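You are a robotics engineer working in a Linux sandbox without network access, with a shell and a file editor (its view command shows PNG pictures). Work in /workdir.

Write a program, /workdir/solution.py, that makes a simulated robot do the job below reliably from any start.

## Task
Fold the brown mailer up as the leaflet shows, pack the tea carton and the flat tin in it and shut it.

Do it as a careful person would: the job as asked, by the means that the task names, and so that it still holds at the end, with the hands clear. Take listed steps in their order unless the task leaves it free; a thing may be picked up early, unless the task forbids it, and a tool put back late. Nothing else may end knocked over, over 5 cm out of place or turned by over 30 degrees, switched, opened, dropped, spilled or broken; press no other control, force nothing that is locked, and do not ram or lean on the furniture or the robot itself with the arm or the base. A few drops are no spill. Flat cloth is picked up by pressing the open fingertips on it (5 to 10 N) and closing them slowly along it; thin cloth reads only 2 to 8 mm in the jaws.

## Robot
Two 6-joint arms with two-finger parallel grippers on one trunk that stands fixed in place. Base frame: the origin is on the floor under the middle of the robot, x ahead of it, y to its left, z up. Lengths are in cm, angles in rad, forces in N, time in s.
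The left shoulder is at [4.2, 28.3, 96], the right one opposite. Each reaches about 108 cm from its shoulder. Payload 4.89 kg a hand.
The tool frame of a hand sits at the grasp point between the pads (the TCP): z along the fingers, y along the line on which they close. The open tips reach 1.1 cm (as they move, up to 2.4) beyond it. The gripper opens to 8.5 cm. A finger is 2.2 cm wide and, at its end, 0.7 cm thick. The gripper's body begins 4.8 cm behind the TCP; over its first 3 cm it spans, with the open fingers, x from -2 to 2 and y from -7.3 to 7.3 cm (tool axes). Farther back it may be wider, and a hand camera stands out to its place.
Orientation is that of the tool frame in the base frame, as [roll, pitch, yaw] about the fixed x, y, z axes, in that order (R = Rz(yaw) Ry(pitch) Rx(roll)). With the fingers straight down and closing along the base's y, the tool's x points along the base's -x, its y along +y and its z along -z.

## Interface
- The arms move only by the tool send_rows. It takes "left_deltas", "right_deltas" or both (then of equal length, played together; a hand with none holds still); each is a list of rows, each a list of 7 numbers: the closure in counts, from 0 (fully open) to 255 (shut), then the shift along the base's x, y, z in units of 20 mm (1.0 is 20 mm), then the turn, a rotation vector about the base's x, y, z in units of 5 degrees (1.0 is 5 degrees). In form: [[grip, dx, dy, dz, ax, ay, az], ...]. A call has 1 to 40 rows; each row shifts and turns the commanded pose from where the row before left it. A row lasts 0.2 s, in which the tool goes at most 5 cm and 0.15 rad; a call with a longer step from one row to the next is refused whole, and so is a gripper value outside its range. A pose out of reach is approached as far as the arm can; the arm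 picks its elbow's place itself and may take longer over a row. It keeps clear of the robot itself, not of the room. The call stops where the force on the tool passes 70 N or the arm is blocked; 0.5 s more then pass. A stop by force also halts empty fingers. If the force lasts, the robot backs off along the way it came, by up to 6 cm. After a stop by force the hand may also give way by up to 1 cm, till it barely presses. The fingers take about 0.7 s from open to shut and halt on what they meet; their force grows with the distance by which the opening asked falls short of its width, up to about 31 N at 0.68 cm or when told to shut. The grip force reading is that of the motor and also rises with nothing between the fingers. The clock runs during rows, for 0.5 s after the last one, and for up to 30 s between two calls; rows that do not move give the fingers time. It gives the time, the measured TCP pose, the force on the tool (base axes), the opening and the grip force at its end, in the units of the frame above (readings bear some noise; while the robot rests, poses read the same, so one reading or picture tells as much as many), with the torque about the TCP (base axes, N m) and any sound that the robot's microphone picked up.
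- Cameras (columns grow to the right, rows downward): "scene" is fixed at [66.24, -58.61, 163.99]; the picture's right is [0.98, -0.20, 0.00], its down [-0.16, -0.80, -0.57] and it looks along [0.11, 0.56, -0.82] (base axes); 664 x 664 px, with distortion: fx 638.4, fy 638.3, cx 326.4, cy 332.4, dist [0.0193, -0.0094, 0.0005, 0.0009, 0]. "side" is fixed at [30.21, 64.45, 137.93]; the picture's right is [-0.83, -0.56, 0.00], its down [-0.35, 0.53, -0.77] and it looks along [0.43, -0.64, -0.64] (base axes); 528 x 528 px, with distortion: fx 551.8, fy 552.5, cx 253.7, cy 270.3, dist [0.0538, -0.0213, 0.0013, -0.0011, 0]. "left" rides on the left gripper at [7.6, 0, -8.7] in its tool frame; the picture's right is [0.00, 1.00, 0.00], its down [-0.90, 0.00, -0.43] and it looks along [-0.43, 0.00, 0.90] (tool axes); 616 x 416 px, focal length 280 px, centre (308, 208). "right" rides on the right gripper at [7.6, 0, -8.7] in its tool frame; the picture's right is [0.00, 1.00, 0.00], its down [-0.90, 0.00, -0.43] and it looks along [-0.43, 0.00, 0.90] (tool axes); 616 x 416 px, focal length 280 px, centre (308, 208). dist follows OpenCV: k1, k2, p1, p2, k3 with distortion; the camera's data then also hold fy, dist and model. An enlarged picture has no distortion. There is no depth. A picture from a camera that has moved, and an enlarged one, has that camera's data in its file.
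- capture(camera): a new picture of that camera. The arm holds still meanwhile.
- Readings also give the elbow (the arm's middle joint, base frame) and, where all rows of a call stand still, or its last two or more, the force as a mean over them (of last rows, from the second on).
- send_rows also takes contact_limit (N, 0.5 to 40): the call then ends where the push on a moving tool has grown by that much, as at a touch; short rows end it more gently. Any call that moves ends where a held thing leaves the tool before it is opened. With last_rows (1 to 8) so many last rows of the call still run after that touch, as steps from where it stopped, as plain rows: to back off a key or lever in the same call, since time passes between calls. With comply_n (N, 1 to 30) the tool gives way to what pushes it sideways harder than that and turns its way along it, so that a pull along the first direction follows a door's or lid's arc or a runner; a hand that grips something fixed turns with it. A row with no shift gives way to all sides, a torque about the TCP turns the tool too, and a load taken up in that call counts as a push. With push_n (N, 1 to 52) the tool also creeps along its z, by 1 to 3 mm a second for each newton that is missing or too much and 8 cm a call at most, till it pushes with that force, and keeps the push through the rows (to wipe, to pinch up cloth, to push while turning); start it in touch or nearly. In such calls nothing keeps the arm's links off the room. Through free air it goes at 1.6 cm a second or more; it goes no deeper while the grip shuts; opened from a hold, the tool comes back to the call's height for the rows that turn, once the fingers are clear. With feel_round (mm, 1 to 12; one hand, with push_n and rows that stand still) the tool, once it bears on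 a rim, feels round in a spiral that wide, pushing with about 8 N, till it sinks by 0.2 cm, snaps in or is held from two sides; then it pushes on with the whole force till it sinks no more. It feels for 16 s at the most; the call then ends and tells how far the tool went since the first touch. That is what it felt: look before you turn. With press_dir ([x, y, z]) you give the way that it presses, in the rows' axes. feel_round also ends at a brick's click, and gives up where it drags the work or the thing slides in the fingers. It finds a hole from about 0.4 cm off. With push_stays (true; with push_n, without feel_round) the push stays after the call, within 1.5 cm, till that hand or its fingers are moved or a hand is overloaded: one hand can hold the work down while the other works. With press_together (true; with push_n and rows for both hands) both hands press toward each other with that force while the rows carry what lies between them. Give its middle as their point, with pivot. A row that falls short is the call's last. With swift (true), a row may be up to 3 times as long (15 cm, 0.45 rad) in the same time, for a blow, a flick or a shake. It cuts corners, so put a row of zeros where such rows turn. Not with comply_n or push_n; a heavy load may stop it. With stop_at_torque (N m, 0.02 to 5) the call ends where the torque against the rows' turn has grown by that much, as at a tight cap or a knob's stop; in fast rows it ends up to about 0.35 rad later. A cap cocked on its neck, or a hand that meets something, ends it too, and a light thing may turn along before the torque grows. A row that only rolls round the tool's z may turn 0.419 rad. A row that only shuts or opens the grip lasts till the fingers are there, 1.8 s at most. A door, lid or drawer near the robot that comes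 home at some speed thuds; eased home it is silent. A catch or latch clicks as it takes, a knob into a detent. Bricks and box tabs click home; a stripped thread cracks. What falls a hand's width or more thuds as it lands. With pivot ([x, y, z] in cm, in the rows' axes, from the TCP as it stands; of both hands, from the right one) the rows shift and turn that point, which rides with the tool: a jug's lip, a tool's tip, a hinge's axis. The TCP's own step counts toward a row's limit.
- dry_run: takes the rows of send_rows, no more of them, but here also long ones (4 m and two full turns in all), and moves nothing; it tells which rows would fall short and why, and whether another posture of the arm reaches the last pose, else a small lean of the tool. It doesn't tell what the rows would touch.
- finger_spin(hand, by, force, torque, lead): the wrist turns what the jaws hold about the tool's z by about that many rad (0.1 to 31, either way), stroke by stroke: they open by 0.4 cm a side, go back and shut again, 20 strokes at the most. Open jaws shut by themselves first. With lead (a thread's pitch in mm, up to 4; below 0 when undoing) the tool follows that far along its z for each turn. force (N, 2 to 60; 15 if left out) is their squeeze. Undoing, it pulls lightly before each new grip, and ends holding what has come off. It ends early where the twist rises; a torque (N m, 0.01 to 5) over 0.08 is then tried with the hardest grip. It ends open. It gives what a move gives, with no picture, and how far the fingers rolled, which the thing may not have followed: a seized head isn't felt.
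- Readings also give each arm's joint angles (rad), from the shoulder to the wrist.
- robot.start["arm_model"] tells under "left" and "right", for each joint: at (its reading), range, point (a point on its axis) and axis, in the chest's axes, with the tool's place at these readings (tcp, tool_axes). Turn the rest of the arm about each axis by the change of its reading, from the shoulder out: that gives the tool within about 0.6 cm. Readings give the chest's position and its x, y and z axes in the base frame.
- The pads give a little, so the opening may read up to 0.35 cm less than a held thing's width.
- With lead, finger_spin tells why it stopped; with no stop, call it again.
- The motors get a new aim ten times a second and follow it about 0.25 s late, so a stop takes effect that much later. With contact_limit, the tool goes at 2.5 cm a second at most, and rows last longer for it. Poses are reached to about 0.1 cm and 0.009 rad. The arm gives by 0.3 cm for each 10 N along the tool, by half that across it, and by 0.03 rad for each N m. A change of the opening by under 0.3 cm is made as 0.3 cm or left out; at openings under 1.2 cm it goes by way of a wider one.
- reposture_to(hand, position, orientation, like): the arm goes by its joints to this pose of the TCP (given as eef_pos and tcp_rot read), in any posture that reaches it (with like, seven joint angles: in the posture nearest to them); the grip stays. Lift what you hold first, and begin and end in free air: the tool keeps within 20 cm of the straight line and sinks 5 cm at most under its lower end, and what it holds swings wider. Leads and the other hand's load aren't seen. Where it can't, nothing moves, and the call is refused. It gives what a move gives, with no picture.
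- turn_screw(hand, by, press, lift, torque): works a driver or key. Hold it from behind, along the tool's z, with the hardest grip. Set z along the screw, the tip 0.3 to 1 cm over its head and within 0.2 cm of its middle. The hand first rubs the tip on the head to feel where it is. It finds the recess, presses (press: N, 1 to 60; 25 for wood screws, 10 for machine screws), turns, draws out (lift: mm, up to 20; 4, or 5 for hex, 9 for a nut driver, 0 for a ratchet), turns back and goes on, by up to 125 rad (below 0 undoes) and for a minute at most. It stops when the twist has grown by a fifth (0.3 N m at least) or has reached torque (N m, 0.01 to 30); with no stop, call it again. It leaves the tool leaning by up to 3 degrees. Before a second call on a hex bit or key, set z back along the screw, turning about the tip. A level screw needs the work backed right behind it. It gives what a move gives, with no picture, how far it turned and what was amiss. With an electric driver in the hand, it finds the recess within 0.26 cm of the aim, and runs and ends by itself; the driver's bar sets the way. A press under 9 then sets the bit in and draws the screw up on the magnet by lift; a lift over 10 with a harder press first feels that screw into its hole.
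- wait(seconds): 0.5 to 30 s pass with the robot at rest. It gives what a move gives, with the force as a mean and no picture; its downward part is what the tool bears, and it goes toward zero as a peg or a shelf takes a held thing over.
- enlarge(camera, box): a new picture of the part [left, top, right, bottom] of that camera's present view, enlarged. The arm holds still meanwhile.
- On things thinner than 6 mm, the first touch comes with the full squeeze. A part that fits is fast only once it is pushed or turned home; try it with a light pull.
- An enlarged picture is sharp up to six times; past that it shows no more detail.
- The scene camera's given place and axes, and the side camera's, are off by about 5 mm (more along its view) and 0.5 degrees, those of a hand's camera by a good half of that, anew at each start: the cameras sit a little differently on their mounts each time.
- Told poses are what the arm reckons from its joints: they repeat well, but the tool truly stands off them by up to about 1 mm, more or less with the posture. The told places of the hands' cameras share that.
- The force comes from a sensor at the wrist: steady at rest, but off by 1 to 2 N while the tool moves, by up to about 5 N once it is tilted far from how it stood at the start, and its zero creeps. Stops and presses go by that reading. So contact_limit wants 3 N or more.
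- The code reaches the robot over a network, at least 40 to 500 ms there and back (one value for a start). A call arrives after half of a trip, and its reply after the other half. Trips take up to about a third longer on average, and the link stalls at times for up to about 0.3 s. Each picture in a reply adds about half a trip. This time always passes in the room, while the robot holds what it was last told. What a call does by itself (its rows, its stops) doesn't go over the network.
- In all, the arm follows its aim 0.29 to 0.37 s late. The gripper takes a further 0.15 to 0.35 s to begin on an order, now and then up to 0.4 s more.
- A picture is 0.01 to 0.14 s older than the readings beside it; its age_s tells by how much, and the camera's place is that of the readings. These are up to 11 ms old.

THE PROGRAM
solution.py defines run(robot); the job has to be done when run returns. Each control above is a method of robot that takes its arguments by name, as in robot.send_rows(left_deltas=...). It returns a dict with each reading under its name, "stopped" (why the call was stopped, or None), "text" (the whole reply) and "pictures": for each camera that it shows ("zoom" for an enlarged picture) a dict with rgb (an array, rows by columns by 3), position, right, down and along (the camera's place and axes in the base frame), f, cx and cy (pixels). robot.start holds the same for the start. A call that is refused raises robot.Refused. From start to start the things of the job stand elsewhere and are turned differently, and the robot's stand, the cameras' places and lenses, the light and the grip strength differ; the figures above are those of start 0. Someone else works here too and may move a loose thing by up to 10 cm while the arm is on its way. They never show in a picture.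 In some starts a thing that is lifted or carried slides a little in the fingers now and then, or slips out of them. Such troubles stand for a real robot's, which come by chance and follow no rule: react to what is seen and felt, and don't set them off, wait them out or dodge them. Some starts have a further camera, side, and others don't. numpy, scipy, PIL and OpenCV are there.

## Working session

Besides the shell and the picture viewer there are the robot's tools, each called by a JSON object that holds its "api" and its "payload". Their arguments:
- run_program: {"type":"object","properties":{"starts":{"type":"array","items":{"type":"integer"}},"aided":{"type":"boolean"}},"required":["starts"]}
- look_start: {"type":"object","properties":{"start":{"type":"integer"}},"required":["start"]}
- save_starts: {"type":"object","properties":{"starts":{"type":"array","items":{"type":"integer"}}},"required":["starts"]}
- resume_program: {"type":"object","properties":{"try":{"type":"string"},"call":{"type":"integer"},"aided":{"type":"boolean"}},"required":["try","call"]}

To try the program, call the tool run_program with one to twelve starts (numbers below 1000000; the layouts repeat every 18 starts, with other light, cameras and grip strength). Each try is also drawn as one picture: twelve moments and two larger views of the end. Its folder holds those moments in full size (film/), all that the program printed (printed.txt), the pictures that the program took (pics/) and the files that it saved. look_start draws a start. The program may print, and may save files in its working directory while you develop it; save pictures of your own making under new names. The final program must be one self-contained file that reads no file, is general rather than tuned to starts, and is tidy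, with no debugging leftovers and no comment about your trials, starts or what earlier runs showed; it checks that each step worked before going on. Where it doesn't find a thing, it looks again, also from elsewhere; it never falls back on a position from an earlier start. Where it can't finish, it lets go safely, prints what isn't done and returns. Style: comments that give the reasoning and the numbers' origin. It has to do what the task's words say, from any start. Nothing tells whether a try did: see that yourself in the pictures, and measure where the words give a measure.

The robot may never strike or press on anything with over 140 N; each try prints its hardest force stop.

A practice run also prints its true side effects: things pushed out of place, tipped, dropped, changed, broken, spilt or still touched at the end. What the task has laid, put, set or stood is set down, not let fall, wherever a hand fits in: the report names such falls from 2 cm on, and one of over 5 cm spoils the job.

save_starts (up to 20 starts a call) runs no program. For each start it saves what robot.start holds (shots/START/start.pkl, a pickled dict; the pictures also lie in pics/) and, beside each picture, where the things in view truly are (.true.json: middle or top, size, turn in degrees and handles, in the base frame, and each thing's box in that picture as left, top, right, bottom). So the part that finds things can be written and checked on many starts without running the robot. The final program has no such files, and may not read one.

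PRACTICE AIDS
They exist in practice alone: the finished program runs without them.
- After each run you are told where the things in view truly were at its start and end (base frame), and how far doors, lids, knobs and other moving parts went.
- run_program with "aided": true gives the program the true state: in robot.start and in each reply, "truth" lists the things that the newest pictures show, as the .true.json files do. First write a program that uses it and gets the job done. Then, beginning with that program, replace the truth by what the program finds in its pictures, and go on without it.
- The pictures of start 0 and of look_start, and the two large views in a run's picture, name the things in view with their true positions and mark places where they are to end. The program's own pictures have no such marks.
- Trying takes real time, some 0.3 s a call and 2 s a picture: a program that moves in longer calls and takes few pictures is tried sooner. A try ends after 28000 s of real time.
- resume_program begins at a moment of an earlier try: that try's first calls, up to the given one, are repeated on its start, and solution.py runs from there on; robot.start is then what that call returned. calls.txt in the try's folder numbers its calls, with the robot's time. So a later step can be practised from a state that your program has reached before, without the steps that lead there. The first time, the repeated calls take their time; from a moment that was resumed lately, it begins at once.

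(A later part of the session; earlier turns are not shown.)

```bash
cd /workdir; ls; ls dev runs; wc -l dev/*.py solution.py; cat dev/core.py
```

```text
dev
pics
runs
shots
solution.py
start0
dev:
arms.py
core.py
e1.py
e2.py
e3.py
e4.py
e5.py
e6.py
e7.py
e8.py
e9.py
go.py
kin.py
lay.py
lib0.py
m1.py
out
sim.py
st.py
st1.py
t1.py
t2.py
t3.py
t4.py
t5.py
util.py

runs:
002_start0
003_start0
004_start0
005_start6
006_start6
007_start11
008_start11
009_start11
010_start11
011_start11
011_start3
012_start11
012_start3
013_start1
013_start11
013_start15
013_start4
013_start6
013_start8
014_start1
014_start10
014_start14
014_start4
014_start6
014_start8
015_start0
015_start11
015_start12
015_start2
   51 dev/arms.py
   91 dev/core.py
   16 dev/e1.py
   37 dev/e2.py
   28 dev/e3.py
   24 dev/e4.py
   18 dev/e5.py
   19 dev/e6.py
   11 dev/e7.py
   42 dev/e8.py
   28 dev/e9.py
   34 dev/go.py
   35 dev/kin.py
    2 dev/lay.py
   78 dev/lib0.py
    4 dev/m1.py
  251 dev/sim.py
  131 dev/st.py
   38 dev/st1.py
    7 dev/t1.py
    5 dev/t2.py
   15 dev/t3.py
   11 dev/t4.py
   16 dev/t5.py
   23 dev/util.py
  226 solution.py
 1241 total
import time
import numpy as np, cv2
from scipy.spatial.transform import Rotation as Rot
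np.set_printoptions(precision=2,suppress=True,linewidth=200)
HAND={1:'left',-1:'right'}
U,V,Z=np.eye(3)
DOWN=np.diag([-1.,1.,-1.])
sin=lambda d:np.sin(np.radians(d))
cos=lambda d:np.cos(np.radians(d))
def rot(axis,deg): return Rot.from_rotvec(np.asarray(axis,float)*np.radians(deg)).as_matrix()
def reach(w): return 1.1+np.sqrt(5.75**2-(w/2-.55)**2)-4.40
def tool(cam=0,back=0,out=0): return rot(V,back)@rot(U,-out)@rot(Z,-cam)@DOWN
def at(tip,R,w=0,x=0,y=0): return np.asarray(tip,float)-R@[x,y,reach(w)],R,w
def touch(P,R,d,w=0):
    x,y=np.clip((R.T@d)[:2]/.12,-1,1); return at(P,R,w,1.1*x,(w/2+.75)*y)
def ramp(x,xs,ys): return float(np.interp(x,xs,ys))
def steps(a,b,d): return np.linspace(a,b,int(np.ceil(abs(b-a)/d))+1)[1:]
def shifted(pose,d,w=None): return pose[0]+np.asarray(d,float),pose[1],pose[2] if w is None else w
class Rig:
    def __init__(s,robot):
        s.robot=robot; s.r=robot.start; s.truth={}; s.note(robot.start); s.t0=time.time()
        s.w={k:(0 if s.r[h+'_width']<.6 else min(8.5,s.r[h+'_width'])) for k,h in HAND.items()}
        s.cmd={}; s.sync(1); s.sync(-1); s.side=1; s.locate()
    def log(s,*a):
        if type(s.robot).__name__=='Sim': print(*a)
        else:
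            with open('log.txt','a') as f: print(*a,file=f)
    def note(s,r):
        if 'left_eef_pos' in r: s.r=r
        s.now={t['name'].replace('brown mailer ',''):t for t in r.get('truth',[])}; s.truth.update(s.now)
    def locate(s):
        T=s.truth; m=T['brown mailer']; a=m['yaw']+90
        if 'left outer wall' in s.now and 'right outer wall' in s.now:
            d=np.array(T['left outer wall']['pivot'])-T['right outer wall']['pivot']; a2=np.degrees(np.arctan2(-d[0],d[1])); a=(a+2*a2)/3 if abs(a-a2)<2 else a2
        s.O=np.array([*m['centre'][:2],74.0]); s.B=rot(Z,a)
    def A(s,n,role=1):
        t=s.truth.get(n) or s.truth.get(HAND[role*s.side]+' '+n); return t['now'] if t else 0
    def wait(s,t): s.note(s.robot.wait(seconds=t))
    def measured(s,k): h=HAND[k]; return np.array(s.r[h+'_eef_pos']),Rot.from_euler('xyz',s.r[h+'_tcp_rot']).as_matrix()
    def sync(s,k):
        p,R=s.measured(k); f=np.array(s.r[HAND[k]+'_force'])
        s.cmd[k]=(p-(R@((R.T@f)*[.015,.015,.03]) if np.linalg.norm(f)>5 else 0),R)
    def world(s,pose):
        M=np.diag([1,s.side,1]); return s.O+s.B@M@pose[0],s.B@M@pose[1]@M,pose[2]
    def pose(s,role=1,cmd=False):
        k=role*s.side; M=np.diag([1,s.side,1]); p,R=s.cmd[k] if cmd else s.measured(k)
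        return M@s.B.T@(p-s.O),M@s.B.T@R@M,s.w[k]
    def tip(s,role=1,x=0,y=0):
        p,R,w=s.pose(role); return p+R@[x,y,reach(min(8.5,s.width(role)))]
    def width(s,role=1): return s.r[HAND[role*s.side]+'_width']
    def force(s,role=1): return (s.B.T@s.r[HAND[role*s.side]+'_force'])*[1,s.side,1]
    def go(s,work=None,hold=None,v=3.0,w=0.14,rest=0,**kw):
        paths={k*s.side:[s.world(q) for q in ([p] if isinstance(p,tuple) else p)] for k,p in((1,work),(-1,hold)) if p is not None}
        return s.play(paths,v,w,rest,**kw)
    def play(s,paths,v=3.0,w=0.14,rest=0,**kw):
        rows={k:[] for k in paths}; cur={k:s.cmd[k] for k in paths}; count=lambda w:int(round(255*(1-w/8.5)))
        for i in range(max(map(len,paths.values()))):
            d={}; n=1
            for k,p in paths.items():
                P,R,o=p[min(i,len(p)-1)]
                d[k]=(P-cur[k][0],Rot.from_matrix(R@cur[k][1].T).as_rotvec(),s.w[k],o); cur[k]=(P,R); s.w[k]=o
                n=max(n,int(np.ceil(np.linalg.norm(d[k][0])/v-1e-6)),int(np.ceil(np.linalg.norm(d[k][1])/w-1e-6)))
            for k,(dp,dr,w0,w1) in d.items():
                rows[k]+=[[count(w0+(w1-w0)*(j+1)/n),*map(float,dp/n/2),*map(float,np.degrees(dr)/n/5)] for j in range(n)]
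        for k in paths: rows[k]+=[[count(s.w[k]),0,0,0,0,0,0]]*rest
        for a in range(0,len(rows[k]),40):
            r=s.robot.send_rows(**{HAND[k]+'_deltas':rows[k][a:a+40] for k in paths},**kw); s.note(r)
            extra=[l for l in r['text'].split('\n') if l and not l.startswith(('clock','stops so far','left_','right_','chest','left joints','right joints'))]
            if r['stopped']:
                s.log('STOP',r['stopped']); s.sync(1); s.sync(-1)
                if 'left the tool' in r['stopped']: return s.play({k:p[-1:] for k,p in paths.items()},v,w,rest,**kw)
                return False
            if extra: s.log('TEXT',extra)
        s.cmd.update(cur)
        for k in paths:
            if np.linalg.norm(s.measured(k)[0]-s.cmd[k][0])>.6+.04*np.linalg.norm(r[HAND[k]+'_force']): s.log('SHORT',HAND[k],s.measured(k)[0]-s.cmd[k][0]); s.sync(k)
        return True
    def park(s,role=-1,w=8.5):
        k=role*s.side; M=np.diag([1,k,1]); return s.play({k:[(np.array([np.clip(s.O[0]+4,48,60),k*31,97]),M@tool(cam=90,out=5)@M,w)]},v=4.5)
    def snap(s,cam,P=None,rad=20):
        if type(s.robot).__name__=='Sim': return
        if P is None: r=s.robot.capture(camera=cam); s.note(r); return r['pictures'][cam]
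        c=s.__dict__.get('c_'+cam) or s.robot.start.get('pictures',{}).get(cam) or s.snap(cam); s.__dict__['c_'+cam]=c
        d=s.O+s.B@(np.array(P)*[1,s.side,1])-c['position']; z=d@c['along']; u=c['f']*(d@c['right'])/z+c['cx']; v=c['f']*(d@c['down'])/z+c['cy']; k=c['f']*rad/z
        hh,ww=c['rgb'].shape[:2]
        r=s.robot.enlarge(camera=cam,box=[int(max(0,u-k)),int(max(0,v-k)),int(min(ww,u+k)),int(min(hh,v+k))]); s.note(r); return r['pictures']['zoom']
    def rep(s,tag,role=1):
        sh=lambda n:''.join(w[0] for w in n.split()).upper().replace('LLW','LWG').replace('RLW','RWG'); m=s.truth['brown mailer']; f=lambda a:'('+' '.join('%.1f'%x for x in a)+')'
        d=s.B.T@(np.array(m['centre'])-s.O); dy=m['yaw']+90-np.degrees(np.arctan2(s.B[1,0],s.B[0,0]))
        s.log(f"{s.r['clock']:.0f} {tag}: tip{f(s.tip(role))} w{s.width(role):.1f} F{f(s.force(role))} H{f(s.force(-role))} box{f([d[0],d[1],dy,m['tilt']])}",' '.join(f"{sh(n)}={t['now']:.0f}" for n,t in sorted(s.now.items()) if 'now' in t and abs(t['now'])>=1.5))
        if type(s.robot).__name__=='Sim': s.robot.shot(tag)
```

```bash
cd /workdir; cat dev/st.py; cat dev/m1.py
```

```text
def swing(d,a):
    """unit vectors along a panel (hinge to edge) and out of its inner face; d points from the flat panel's edge to its hinge"""
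    return -d*cos(a)+Z*sin(a), d*sin(a)+Z*cos(a)
def pry(g,H,d,r,hand,N,top):
    H=np.array(H,float)
    def P(a,r,z): return hand(H+swing(d,a)[0]*r+Z*z,a)
    g.go([P(0,r+.8,9),P(0,r+.8,.6)],v=4); f0=g.force(); g.go(P(0,r+.8,-.2),v=.5,rest=2); fz=(g.force()-f0)[2]; z=-.2+max(0,fz-.5)/30
    k=N*.045; g.go([P(0,r+.8,z),P(0,r-k,z)],v=.6)
    for i in range(4):
        f=-(g.force()-f0)@d
        if f>N-1.5: break
        k+=min(.4,(N-f)*.05); g.go(P(0,r-k,z),v=.5)
    g.rep(f'pry fz={fz:.1f} z={z:.2f} k={k:.2f}')
    g.go([P(a,r-k,z) for a in steps(0,14,4)],v=.6)
    g.go([P(a,r-k,z) for a in steps(14,top,5)],v=1.2); g.wait(2); g.rep('   top')
    a=.55*(top-14.5); g.go([P(b,r-k,z) for b in steps(top,a,5)]+[P(a,r+1.5,z)],v=1.5); g.rep('   set')
def outline(t):
    x,y=t['size'][:2]; R=rot(Z,t['yaw'])[:2,:2]
    return np.array([(i*x/2,j*y/2) for i in(-1,0,1) for j in(-1,0,1)])@R.T+t['centre'][:2]
def place(g):
    """poses (x, y, yaw) on the way to a square place between the two goods"""
    P=np.vstack([outline(g.truth[k]) for k in('tea carton','flat tin') if k in g.truth]); a=np.array([*g.O[:2],np.degrees(np.arctan2(g.B[1,0],g.B[0,0]))])
    def gap(q):
        d=np.abs((P-q[:2])@rot(Z,q[2])[:2,:2])-[5.6,22.3]; return np.min(np.where(d.max(1)>0,np.linalg.norm(np.maximum(d,0),axis=1),d.max(1)))
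    edge=a[0]-max(11.8*cos(a[2])+11.3*abs(sin(a[2])),5*cos(a[2])+22*abs(sin(a[2])))
    xs=np.arange(edge+10,a[0]+9.1); b=max((np.array([x,y,0]) for x in xs for y in np.arange(-10,10.1)),key=lambda q:min(gap(q),5)-.12*abs(q[0]-52)-.1*abs(q[1]))
    t=np.linspace(0,1,13)[1:,None]; ways=[a+(b-a)*t**e for e in([1,1,1],[1,.5,2],[.5,.5,2],[2,.5,2],[2,.5,1],[2,1,.5])]
    return max(ways,key=lambda w:min(2,*map(gap,w)))
def stand(g):
    g.side=1 if g.B[1,0]<0 else -1; v=3.0
    Rh=tool(cam=-90,back=26,out=-32); pin=lambda z:touch((9.6,v-2,z),Rh,-Z)
    R=tool(cam=90,back=-8); w=5
    g.go(at((-12,v+8,20),R,w),shifted(pin(0),(0,-8,16)),v=4.5); g.go(hold=[pin(6),pin(1.2)],v=4); g.go(hold=pin(-.9),v=.7)
    pry(g,(5.53,v,0),U,17.33,lambda p,a:at(p+Z*.75*sin(8),R,w,0,-np.sign(R[0,1])*w/2),8,42)
    H=np.array([5.53,v,.15]); a0=g.A('back wall')+g.A('front wall')*.36; out=lambda a:ramp(a,[30,88],[0,ramp(g.O[0],[60,70],[0,20])])
    def P(a,r=17.1):
        w=ramp(a,[20,75],[8.5,2.5]); R=tool(cam=90,back=ramp(a,[15,35,70,88],[-10,-15,-15,0]))@rot(V,0); e,n=swing(U,a); R=rot(R[:,1]*np.sign(R[0,1]),-out(a))@R
        return at(H+e*r-n*.15+R[:,2]*ramp(a,[8,14],[1.8,2.5]),R,w,0,-np.sign(R[0,1])*w/2)
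    g.go([shifted(P(a0,18.6),Z*2),P(a0,18.6),P(a0)],v=1.5); g.rep('under')
    g.go([P(a) for a in steps(a0,50,5)],v=1.5); g.rep('50')
    g.go([P(a) for a in steps(50,88,5)],v=1.5); g.rep('88')
    o=out(88)
    def Q(a,f,w=0,up=0):
        """base at a, front wall pinched and f from the table"""
        R=tool(cam=90,back=f-90,out=o); e=swing(U,f)[0]
        return H+swing(U,a)[0]*11.08+e*(6.25+up)+R[:,2]*(2.4-reach(.3)),R,w
    g.go(Q(88,90,2.5),v=1); g.go(Q(88,90),rest=3); g.rep('pinch')
    g.go([Q(a,max(90,a-6)) for a in steps(90,98,4)],v=1); g.wait(4); g.rep('98')
    g.go([Q(a,90) for a in steps(98,50,5)],v=1.2); g.rep('50')
    g.go(hold=[shifted(pin(0),-Rh[:,2]*3),shifted(pin(0),-Rh[:,2]*3+(0,-6,10))],v=4); g.park()
    g.go([Q(a,90) for a in steps(50,0,5)],v=1.2); g.rep('down')
    way=[]
    for x,y,a in place(g): g.O=np.array([x,y,74.]); g.B=rot(Z,a); way.append(g.world(Q(0,90)))
    g.play({g.side:way},v=1.5); g.rep('placed')
    g.go([Q(0,f) for f in steps(90,112,4)],v=1); g.rep('112')
    pin_flap(g)
    g.go([Q(0,f) for f in steps(112,75,4)],v=1); g.go(Q(0,75,3),rest=2); g.go(Q(0,75,3,6)); g.rep('free')
def flap_pin(z): return at((0,-17.5,z),tool(cam=-90,out=-20),8.5,1.1)
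def pin_flap(g):
    g.go(hold=[flap_pin(16),flap_pin(1.2)],v=4.5); g.go(hold=flap_pin(-.9),v=.7)
def swap(g):
    """the worker pins its flap, then the holder lets go and becomes the worker"""
    g.side*=-1; pin_flap(g); g.side*=-1; g.go(hold=[flap_pin(2),flap_pin(16)],v=4); g.side*=-1
def press(g,P,a,N=24,most=162):
    f0=g.force(); g.go([P(b) for b in steps(a,148,4)],v=.6); a=148
    while a<most and (f:=np.linalg.norm(g.force()-f0))<N-4: b=min(most,a+np.clip((N-f)*.8,2,8)); g.go([P(c) for c in steps(a,b,3)],v=.4); a=b
    g.rep(f'top {a:.0f}'); g.wait(8); return a
def front(g,top=162):
    H=np.array([-5.55,2.8,.15]); R=tool(); a0=g.A('front wall')-22
    def P(a):
        e,n=swing(U,a); return at(H+e*ramp(a,[60,90,125,top],[4.6,5.7,5.7,5.0])-n*.15,R,0,-1.1)
    g.go([shifted(P(a0),Z*8),P(a0)],v=4); g.rep('front')
    g.go([P(a) for a in steps(a0,120,7)],v=1); g.rep('120')
    top=press(g,P,120)
    g.go([P(a) for a in steps(top,65,8)]+[shifted(P(65),Z*10)],v=2); g.rep('set')
def back(g,top=162):
    H=np.array([5.53,0,.15]); a0=g.A('back wall')-8; far=ramp(g.O[0],[56,64],[0,12])
    def P(a):
        R=tool(back=ramp(a,[50,80],[-far,0]),out=ramp(a,[50,80],[20,0])); e,n=swing(-U,a)
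        return at(H+V*ramp(a,[60,90],[4,0])+e*22.7-n*.15+R[:,2]*ramp(a,[a0,a0+12,80],[.5,2.2,2.5]),R,0,1.1)
    g.go([shifted(P(a0),(-8,14,5)),shifted(P(a0),(-2,6,4.5)),P(a0)],v=4); g.rep('hook')
    g.go([P(a) for a in steps(a0,62,3)],v=1.2); g.rep('62')
    g.go([P(a) for a in steps(62,90,5)],v=2)
    def Q(a,r):
        R=tool(back=ramp(r,[10,20],[20,0])); e,n=swing(-U,a); return at(H+e*r-n*.15,R,0,1.1)
    g.go([Q(a,20) for a in steps(95,138,5)],v=2); g.rep('138')
    g.go([Q(ramp(r,[6,12,20],[127,131,138]),r) for r in steps(20,5.7,2)],v=2); g.rep('down')
    press(g,lambda a:Q(a,ramp(a,[127,top],[5.7,5])),127)
    g.go([Q(127,5.7)]+[Q(ramp(r,[6,12,20],[127,125,120]),r) for r in steps(6,20,3)]+[Q(a,20) for a in steps(120,72,8)]+[shifted(Q(72,20),(0,20,0))],v=3); g.rep('set')
def ear(g,s,last=False,top=152):
    """s=1: back ear, -1: front ear"""
    name='back' if s>0 else 'front'; b=g.A(name+' wall'); e,n=swing(-s*U,b); H=np.array([s*5.54,8.74,.15])+e*1.7
    def P(a):
        d=V*cos(a)+n*sin(a); m=n*cos(a)-V*sin(a)
        R=tool(back=ramp(a,[20,100],[6,-10]),out=50) if s>0 else tool(back=ramp(a,[0,60],[-10,0]),out=ramp(a,[0,100],[20,35]))
        return touch(H+d*3.6-m*.15,R,m)
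    a0=g.A(name+' ear')-25; R=P(a0)[1]
    g.go([shifted(P(a0),(0,9,12)),shifted(P(a0),(0,4,3)),P(a0)],v=4); g.rep(name+' ear')
    g.go([P(a) for a in steps(a0,90,10)],v=1.2); g.rep('90')
    g.go([P(a) for a in steps(90,top,10)],v=1.0); g.rep('top'); g.wait(3)
    g.go([P(a) for a in steps(top,65,10)]+[shifted(P(65),(0,3,2))],v=3)
    if last:
        R=tool(back=12*s,out=50 if s>0 else 20); W=lambda a:touch(np.array([s*5.54,8.2,.15])+swing(-s*U,a)[0]*3.5-swing(-s*U,a)[1]*.15,R,-s*U)
        g.go([shifted(W(62),(0,6,1)),W(62),W(84)],v=3); g.go(W(94),v=.4); g.go(W(78),v=.4); g.rep('wall'); g.go([W(62),shifted(W(62),(0,6,3)),shifted(W(62),(0,10,10))],v=3)
    else: g.go(shifted(P(65),(0,9,12)),v=4)
    g.rep('set')
def crease(g):
    Rh=tool(cam=-90,back=-12,out=-10); pin=lambda z:touch((-1.5,12.8,z),Rh,-Z)
    g.go(at((0,27,16),tool(cam=90)),v=4.5); g.go(hold=[shifted(pin(14),(-3,-25,0)),shifted(pin(12),(-3,0,0)),pin(6),pin(1.2)],v=4.5); g.go(hold=pin(-.9),v=.7)
    pry(g,(0,15.5,0),-V,6.5,lambda p,a:at(p,tool(cam=90,out=ramp(a,[10,60],[0,28])),0,-1.1),8,70)
    g.go(hold=[pin(2),shifted(pin(10),(-2,0,0))],v=4)
def base_pin(z): return touch((-.8,-3.6,z),tool(cam=-50,out=-12),-Z)
def roll(g):
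    g.go(hold=[shifted(base_pin(11),(-1.5,0,0)),base_pin(6),base_pin(1.2)],v=4); g.go(hold=base_pin(-.9),v=.7)
    b0=g.A('inner wall')+g.A('wall top'); u=-.5
    def spot(a,b,r,t=14):
        e,n=swing(-V,a+b); return np.array([u,9.09,.15])+swing(-V,a)[0]*6.28+swing(-V,a+t)[0]*.69+e*r-n*.15
    def P(a,b,r,w):
        R=tool(out=ramp(a,[5,30],[28,40])); return at(spot(a,b,r,.7*b),R,w,0,-w/2-.75)
    R=tool(out=28); st=at(spot(0,b0,5.95,.7*b0)+R[:,2]*1.7,R,0,0,-1.35)
    g.go([shifted(st,(0,2,7)),shifted(st,(0,1.5,0)),st],v=3); g.rep('under')
    g.go([P(a,ramp(a,[0,15,80],[b0+10,60,68]),ramp(a,[4,20],[5.0,4.4]),ramp(a,[25,55],[0,5.5])) for a in steps(0,75,6)],v=1.2); g.rep('75')
    def S(b,a=90):
        p=spot(a,b,ramp(b,[62,90,180],[4.2,3.9,3.6]),ramp(b,[62,100,130,180],[45,72,80,80])); e,n=swing(-V,a); q=np.array([u,9.09,.15])+e*ramp(b,[62,100,135,180],[5.2,4.7,3.8,3.2])-n*.15; d=q-p
        w=np.linalg.norm(d); return at(q,tool(out=ramp(b,[150,180],[1,0])*np.degrees(np.arctan2(-d[2],d[1]))),w,0,w/2)
    g.go([S(64,a) for a in(83,87,91)],v=.6); g.rep('91')
    for b0,b1 in((64,90),(90,110),(110,135),(135,165),(165,180)): g.go([S(b,91) for b in steps(b0,b1,5)],v=.5); g.rep(str(b1))
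    g.go(shifted(S(180),-Z*.5),v=.3); g.rep('slid')
    g.go(shifted(S(180),-Z*.5,0),rest=3); g.rep('shut')
    g.go(shifted(S(180),-Z*1.2,0),v=.3); g.rep('pushed')
    g.go(shifted(S(180),-Z*1.2,3),rest=3); g.rep('opened'); g.go(shifted(S(180),Z*8,3)); g.rep('free')
def run(robot):
    g=Rig(robot)
    stand(g); g.locate(); front(g); swap(g); g.locate(); back(g); g.locate(); ear(g,1); ear(g,-1); swap(g); g.locate(); ear(g,1,1); ear(g,-1,1)
    g.go(hold=flap_pin(14)); g.locate(); g.snap('scene',(0,0,4),22); crease(g); g.locate(); roll(g); g.snap('scene',(0,0,4),22)
```

{"api": "run_program", "payload": {"starts": [0,12], "aided": true}}

```text
start 0: the program ran to its end; ended at 313 s after 113 calls; force stops 0; side effects: mailer is still touched; picture: runs/016_start0/film.png
truly, at the start (base frame, cm): brown mailer middle [70.8, -8.4, 74.1], turned -118.0 degrees; tea carton middle [76.5, 32.1, 75.0], turned 114.0 degrees; brown mailer inside top [71.2, -8.6, 74.3], turned -118.0 degrees; flat tin middle [72.8, -36.4, 74.9], turned -150.0 degrees; brown mailer right inner wall middle [61.9, -25.4, 74.1], turned to 0.0 degrees (shut 90.0, open 0.0); brown mailer right wall top middle [63.5, -22.4, 74.1], turned to 0.0 degrees (shut 90.0, open 0.0); brown mailer right outer wall middle [65.1, -19.3, 74.1], turned to -0.0 degrees (shut 90.0, open 0.0); brown mailer right front ear middle [58.0, -14.4, 74.1], turned to -0.0 degrees (shut 90.0, open 0.0); brown mailer left front ear middle [68.4, 5.5, 74.1], turned to -0.0 degrees (shut 90.0, open 0.0); brown mailer right back ear middle [73.2, -22.3, 74.1], turned to 0.0 degrees (shut 90.0, open 0.0); brown mailer left inner wall middle [79.7, 8.6, 74.1], turned to 0.0 degrees (shut 90.0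, open 0.0); brown mailer left wall top middle [78.1, 5.5, 74.1], turned to 0.0 degrees (shut 90.0, open 0.0); brown mailer left outer wall middle [76.5, 2.4, 74.1], turned to -0.0 degrees (shut 90.0, open 0.0); brown mailer front wall middle [63.1, -4.4, 74.1], turned to 0.0 degrees (shut 90.0, open 0.0); brown mailer right lid wing middle [81.4, -25.5, 74.1], turned to 0.0 degrees (shut 90.0, open 0.0); brown mailer back wall middle [78.5, -12.4, 74.1], turned to -0.0 degrees (shut 90.0, open 0.0)
truly, at the end (base frame, cm): brown mailer middle [65.5, -0.1, 74.1], turned -90.0 degrees; tea carton middle [76.5, 32.1, 75.0], turned 114.0 degrees; brown mailer inside top [65.9, -0.1, 74.3], turned -90.0 degrees; flat tin middle [72.8, -36.4, 74.9], turned -150.0 degrees; brown mailer front wall middle [60.0, -0.1, 77.3], turned to 90.3 degrees (shut 90.0, open 0.0); brown mailer left wall top middle [65.6, 8.7, 80.6], turned to 73.8 degrees (shut 90.0, open 0.0); brown mailer right front ear middle [62.4, -8.9, 77.1], turned to 89.4 degrees (shut 90.0, open 0.0); brown mailer left lid wing middle [71.4, 10.1, 85.9], turned to 0.1 degrees (shut 90.0, open 0.0); brown mailer back wall middle [71.2, -0.2, 77.3], turned to 88.3 degrees (shut 90.0, open 0.0); brown mailer right back ear middle [68.7, -9.1, 77.2], turned to 84.7 degrees (shut 90.0, open 0.0); brown mailer left inner wall middle [65.6, 7.9, 77.6], turned to 98.4 degrees (shut 90.0, open 0.0); brown mailer left outer wall middle [65.6, 9.0, 77.3], turned to 89.3 degrees (shut 90.0, open 0.0); brown mailer left front ear middle [62.5, 8.6, 77.1], turned to 89.5 degrees (shut 90.0, open 0.0); brown mailer left back ear middle [68.8, 8.6, 77.2], turned to 89.4 degrees (shut 90.0, open 0.0); brown mailer right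 outer wall middle [65.5, -12.4, 74.2], turned to 0.1 degrees (shut 90.0, open 0.0); brown mailer lid middle [71.3, -0.2, 85.8], turned to 1.1 degrees (shut 90.0, open 0.0)
truly, parts that move: brown mailer right inner wall turns from 90 (shut) to 0 (open) degrees: 0 at the start, 0 to 0.5 on the way, 0.4 at the end; brown mailer right wall top turns from 90 (shut) to 0 (open) degrees: 0 at the start, -0.4 to 0 on the way, -0.4 at the end; brown mailer right outer wall turns from 90 (shut) to 0 (open) degrees: -0 at the start, -0 to 1.8 on the way, 0.1 at the end; brown mailer right front ear turns from 90 (shut) to 0 (open) degrees: -0 at the start, -55.3 to 155.4 on the way, 89.4 at the end; brown mailer left front ear turns from 90 (shut) to 0 (open) degrees: -0 at the start, -55.3 to 153.6 on the way, 89.5 at the end; brown mailer right back ear turns from 90 (shut) to 0 (open) degrees: 0 at the start, -49.4 to 147.7 on the way, 84.7 at the end; brown mailer left inner wall turns from 90 (shut) to 0 (open) degrees: 0 at the start, 0 to 98.5 on the way, 98.4 at the end; brown mailer left wall top turns from 90 (shut) to 0 (open) degrees: 0 at the start, -0.4 to 99.5 on the way, 73.8 at the end

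start 12: the program ran to its end; ended at 300 s after 109 calls; force stops 0; side effects: mailer is still touched; picture: runs/016_start12/film.png
truly, at the start (base frame, cm): brown mailer middle [34.8, 2.5, 74.1], turned -75.0 degrees; tea carton middle [39.2, 34.6, 75.0], turned -67.0 degrees; brown mailer inside top [35.2, 2.6, 74.3], turned -75.0 degrees; flat tin middle [36.4, -29.6, 74.9], turned -66.0 degrees; brown mailer right back ear middle [45.9, -6.2, 74.1], turned to 0.0 degrees (shut 90.0, open 0.0); brown mailer right inner wall middle [39.7, -16.1, 74.1], turned to 0.0 degrees (shut 90.0, open 0.0); brown mailer right lid wing middle [54.1, -3.1, 74.1], turned to 0.0 degrees (shut 90.0, open 0.0); brown mailer right wall top middle [38.8, -12.7, 74.1], turned to 0.0 degrees (shut 90.0, open 0.0); brown mailer left lid wing middle [48.9, 16.8, 74.1], turned to 0.0 degrees (shut 90.0, open 0.0); brown mailer right outer wall middle [37.9, -9.4, 74.1], turned to -0.0 degrees (shut 90.0, open 0.0); mailer leaflet middle [75.4, 1.7, 87.3], turned -81.0 degrees; brown mailer tuck flap middle [59.4, 9.0, 74.1], turned to -0.0 degrees (shut 90.0, open 0.0); brown mailer lid middle [51.5, 6.9, 74.1], turned to -0.0 degrees (shut 90.0, open 0.0); brown mailer back wall middle [43.2, 4.7, 74.1], turned to -0.0 degrees (shut 90.0, open 0.0); brown mailer right front ear middle [29.4, -10.5, 74.1], turned to -0.0 degrees (shut 90.0, open 0.0); brown mailer left back ear middle [40.2, 15.5, 74.1], turned to 0.0 degrees (shut 90.0, open 0.0)
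truly, at the end (base frame, cm): brown mailer middle [43.7, 1.9, 74.1], turned -90.0 degrees; tea carton middle [39.2, 34.6, 75.0], turned -67.0 degrees; brown mailer inside top [44.1, 1.9, 74.3], turned -90.0 degrees; flat tin middle [36.4, -29.6, 74.9], turned -66.0 degrees; brown mailer right inner wall middle [43.8, -8.0, 80.9], turned to 49.1 degrees (shut 90.0, open 0.0); brown mailer front wall middle [38.1, 1.9, 77.3], turned to 88.9 degrees (shut 90.0, open 0.0); brown mailer right lid wing middle [49.3, -8.4, 85.9], turned to 0.1 degrees (shut 90.0, open 0.0); brown mailer left front ear middle [40.6, 10.8, 77.2], turned to 85.1 degrees (shut 90.0, open 0.0); brown mailer back wall middle [49.3, 1.9, 77.3], turned to 89.4 degrees (shut 90.0, open 0.0); brown mailer left back ear middle [46.9, 10.9, 77.2], turned to 84.2 degrees (shut 90.0, open 0.0); brown mailer right wall top middle [43.8, -11.0, 79.4], turned to 57.2 degrees (shut 90.0, open 0.0); brown mailer right front ear middle [40.6, -7.0, 77.2], turned to 86.2 degrees (shut 90.0, open 0.0); brown mailer left outer wall middle [43.7, 14.1, 74.2], turned to 0.1 degrees (shut 90.0, open 0.0); brown mailer right back ear middle [46.9, -6.9, 77.2], turned to 87.7 degrees (shut 90.0, open 0.0); brown mailer right outer wall middle [43.8, -9.2, 76.6], turned to 51.6 degrees (shut 90.0, open 0.0); brown mailer lid middle [49.3, 1.9, 85.8], turned to 1.1 degrees (shut 90.0, open 0.0)
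truly, parts that move: brown mailer right back ear turns from 90 (shut) to 0 (open) degrees: 0 at the start, -36.4 to 152.8 on the way, 87.7 at the end; brown mailer right inner wall turns from 90 (shut) to 0 (open) degrees: 0 at the start, 0 to 82.7 on the way, 49.1 at the end; brown mailer right lid wing turns from 90 (shut) to 0 (open) degrees: 0 at the start, 0 to 0.1 on the way, 0.1 at the end; brown mailer right wall top turns from 90 (shut) to 0 (open) degrees: 0 at the start, -0.5 to 99.3 on the way, 57.2 at the end; brown mailer left lid wing turns from 90 (shut) to 0 (open) degrees: 0 at the start, 0 to 0.1 on the way, 0.1 at the end; brown mailer right outer wall turns from 90 (shut) to 0 (open) degrees: -0 at the start, -0 to 90.4 on the way, 51.6 at the end; brown mailer tuck flap turns from 90 (shut) to 0 (open) degrees: -0 at the start, -0 to 0.8 on the way, 0.8 at the end; brown mailer lid turns from 90 (shut) to 0 (open) degrees: -0 at the start, -0.4 to 6.7 on the way, 1.1 at the end
```

```bash
cd /workdir; for s in 0 12; do echo == $s; sed -E 's/ H\([^)]*\)//; s/box\([^)]*\)//' runs/016_start$s/log.txt | tail -22; done
```

```text
== 0
240 wall: tip(-7.6 7.7 3.5) w0.0 F(0.4 0.3 -1.7)  FW=90 LBE=84 LFE=88 RBE=85 RFE=90
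242 set: tip(-8.5 17.7 13.1) w0.0 F(0.3 0.4 -1.6)  BW=92 FW=90 LFE=88 RBE=85 RFE=90
259 pry fz=2.5 z=-0.13 k=0.36: tip(-0.1 23.2 -0.0) w0.0 F(0.1 14.1 3.0)  BW=92 FW=90 LBE=84 LFE=88 RBE=85 RFE=90
267    top: tip(-0.1 18.6 5.1) w0.0 F(1.3 2.2 -1.8)  BW=92 FW=90 LBE=84 LFE=88 LIW=22 LWT=49 RBE=85 RFE=90
270    set: tip(-0.1 23.5 3.7) w0.0 F(0.3 0.0 -0.8)  BW=92 FW=90 LBE=84 LFE=88 LIW=9 LWT=25 RBE=85 RFE=90
281 under: tip(-0.6 21.3 1.5) w0.0 F(0.0 1.5 -1.6)  BW=92 FW=90 LBE=84 LFE=88 LIW=9 LWT=25 RBE=85 RFE=90
285 75: tip(-0.6 9.6 7.4) w5.5 F(0.7 1.5 -1.0)  BW=88 FW=90 LBE=87 LFE=88 LIW=19 LOW=68 LWT=57 RBE=85 RFE=90
287 91: tip(-0.6 6.9 7.1) w5.5 F(-0.1 3.2 -2.3)  BW=88 FW=90 LBE=90 LFE=90 LIW=16 LOW=90 LWT=48 RBE=85 RFE=90
290 90: tip(-0.6 6.8 6.0) w5.0 F(-0.8 2.6 0.6)  BW=88 FW=90 LBE=90 LFE=90 LIW=20 LOW=90 LWT=68 RBE=85 RFE=90
STOP stopped in row 4 (left hand): the held thing left the tool; the commanded pose is now the measured one
293 110: tip(-0.5 7.0 5.1) w4.4 F(-1.0 1.3 2.0)  BW=88 FW=90 LBE=90 LFE=90 LIW=19 LOW=90 LWT=88 RBE=85 RFE=90
STOP stopped in row 5 (left hand): the held thing left the tool; the commanded pose is now the measured one
297 135: tip(-0.4 7.4 4.0) w3.6 F(-1.1 -1.0 2.8)  BW=88 FW=90 LBE=90 LFE=90 LIW=30 LOW=90 LWT=100 RBE=85 RFE=90
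299 165: tip(-0.5 8.1 3.6) w2.2 F(-0.2 -3.0 5.7)  BW=88 FW=90 LBE=90 LFE=90 LIW=62 LOW=90 LWT=98 RBE=85 RFE=90
302 180: tip(-0.4 8.5 3.7) w1.6 F(1.0 -2.1 6.5)  BW=88 FW=90 LBE=89 LFE=90 LIW=86 LOW=89 LWT=82 RBE=85 RFE=89
303 slid: tip(-0.4 8.5 3.7) w1.6 F(-2.5 -3.6 19.9)  BW=88 FW=90 LBE=89 LFE=90 LIW=86 LOW=89 LWT=81 RBE=85 RFE=89
305 shut: tip(-0.4 8.5 3.7) w1.5 F(-1.7 -3.3 19.1)  BW=88 FW=90 LBE=89 LFE=90 LIW=90 LOW=89 LWT=79 RBE=85 RFE=89
307 pushed: tip(-0.4 8.5 3.7) w1.5 F(-6.5 -2.0 32.9)  BW=88 FW=90 LBE=89 LFE=90 LIW=91 LOW=89 LWT=79 RBE=85 RFE=89
SHORT left [ 0.05 -0.11  1.57]
311 opened: tip(-0.5 8.6 3.8) w3.0 F(0.1 0.2 -0.2)  BW=88 FW=90 LBE=89 LFE=90 LIW=98 LOW=89 LWT=74 RBE=85 RFE=89
SHORT left [-0.1   0.11 -1.55]
312 free: tip(-0.6 8.8 9.9) w3.0 F(0.2 -0.3 -0.1)  BW=88 FW=90 LBE=89 LFE=90 LIW=98 LOW=89 LWT=74 RBE=85 RFE=89
== 12
216 top: tip(-2.8 6.3 1.7) w0.0 F(-1.3 1.8 0.0)  BW=90 FW=85 LBE=84 LFE=85 RBE=88 RFE=151
228 wall: tip(-7.5 7.8 3.6) w0.0 F(0.2 0.8 0.1)  FW=90 LBE=84 LFE=85 RBE=88 RFE=86
231 set: tip(-8.4 17.8 13.3) w0.0 F(-0.5 0.6 0.1)  BW=90 FW=90 LBE=84 LFE=85 RFE=86
249 pry fz=1.9 z=-0.15 k=0.36: tip(-0.0 23.2 -0.0) w0.0 F(0.7 16.2 1.6)  BW=90 FW=90 LBE=84 LFE=85 RBE=88 RFE=86
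257    top: tip(-0.1 18.6 5.2) w0.0 F(-1.9 3.6 0.6)  BW=90 FW=90 LBE=84 LFE=85 RBE=88 RFE=86 RIW=22 RWT=49
260    set: tip(-0.1 23.5 3.8) w0.0 F(-0.7 0.8 0.3)  BW=90 FW=90 LBE=84 LFE=85 RBE=88 RFE=86 RIW=10 RWT=24
270 under: tip(-0.5 21.4 1.6) w0.0 F(-0.9 2.0 0.0)  BW=90 FW=90 LBE=84 LFE=85 RBE=88 RFE=86 RIW=10 RWT=25
275 75: tip(-0.6 9.7 7.5) w5.6 F(-1.7 1.8 0.6)  BW=90 FW=89 LBE=84 LFE=85 RBE=88 RFE=88 RIW=20 ROW=69 RWT=55
276 91: tip(-0.6 7.0 7.2) w5.6 F(-1.6 2.0 0.8)  BW=90 FW=89 LBE=84 LFE=85 RBE=90 RFE=90 RIW=17 ROW=90 RWT=47
279 90: tip(-0.5 6.8 6.0) w5.0 F(-0.6 2.3 1.6)  BW=90 FW=89 LBE=84 LFE=85 RBE=90 RFE=90 RIW=21 ROW=90 RWT=67
280 110: tip(-0.5 6.9 5.1) w4.5 F(-0.9 2.6 3.1)  BW=90 FW=89 LBE=84 LFE=85 RBE=90 RFE=90 RIW=20 ROW=90 RWT=85
STOP stopped in row 5 (right hand): the held thing left the tool; the commanded pose is now the measured one
284 135: tip(-0.5 7.4 4.1) w3.6 F(-1.2 1.7 4.3)  BW=90 FW=89 LBE=84 LFE=85 RBE=90 RFE=90 RIW=29 ROW=90 RWT=99
287 165: tip(-0.4 8.0 3.6) w2.3 F(0.1 -3.1 7.0)  BW=90 FW=89 LBE=84 LFE=85 RBE=90 RFE=90 RIW=60 ROW=90 RWT=99
289 180: tip(-0.4 8.5 3.6) w1.6 F(-1.1 -3.4 8.0)  BW=90 FW=89 LBE=84 LFE=85 RBE=89 RFE=89 RIW=79 ROW=89 RWT=86
291 slid: tip(-0.4 8.5 3.6) w1.6 F(-4.4 -2.1 20.8)  BW=90 FW=89 LBE=84 LFE=85 RBE=89 RFE=89 RIW=80 ROW=89 RWT=86
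293 shut: tip(-0.4 8.5 3.6) w1.6 F(-3.8 -2.1 18.9)  BW=90 FW=89 LBE=84 LFE=85 RBE=89 RFE=89 RIW=82 ROW=89 RWT=84
294 pushed: tip(-0.4 8.5 3.6) w1.6 F(-8.0 0.5 37.1)  BW=90 FW=89 LBE=84 LFE=85 RBE=89 RFE=89 RIW=83 ROW=89 RWT=84
SHORT right [0.03 0.14 1.51]
297 opened: tip(-0.5 8.5 3.7) w3.0 F(0.4 -0.7 1.4)  BW=90 FW=89 LBE=84 LFE=85 RBE=89 RFE=89 RIW=76 ROW=88 RWT=76
SHORT right [ 0.05 -0.15 -1.55]
299 free: tip(-0.4 8.9 9.9) w3.0 F(-0.5 0.2 0.6)  BW=89 FW=89 LBE=84 LFE=85 RBE=88 RFE=86 RIW=49 ROW=52 RWT=57
```

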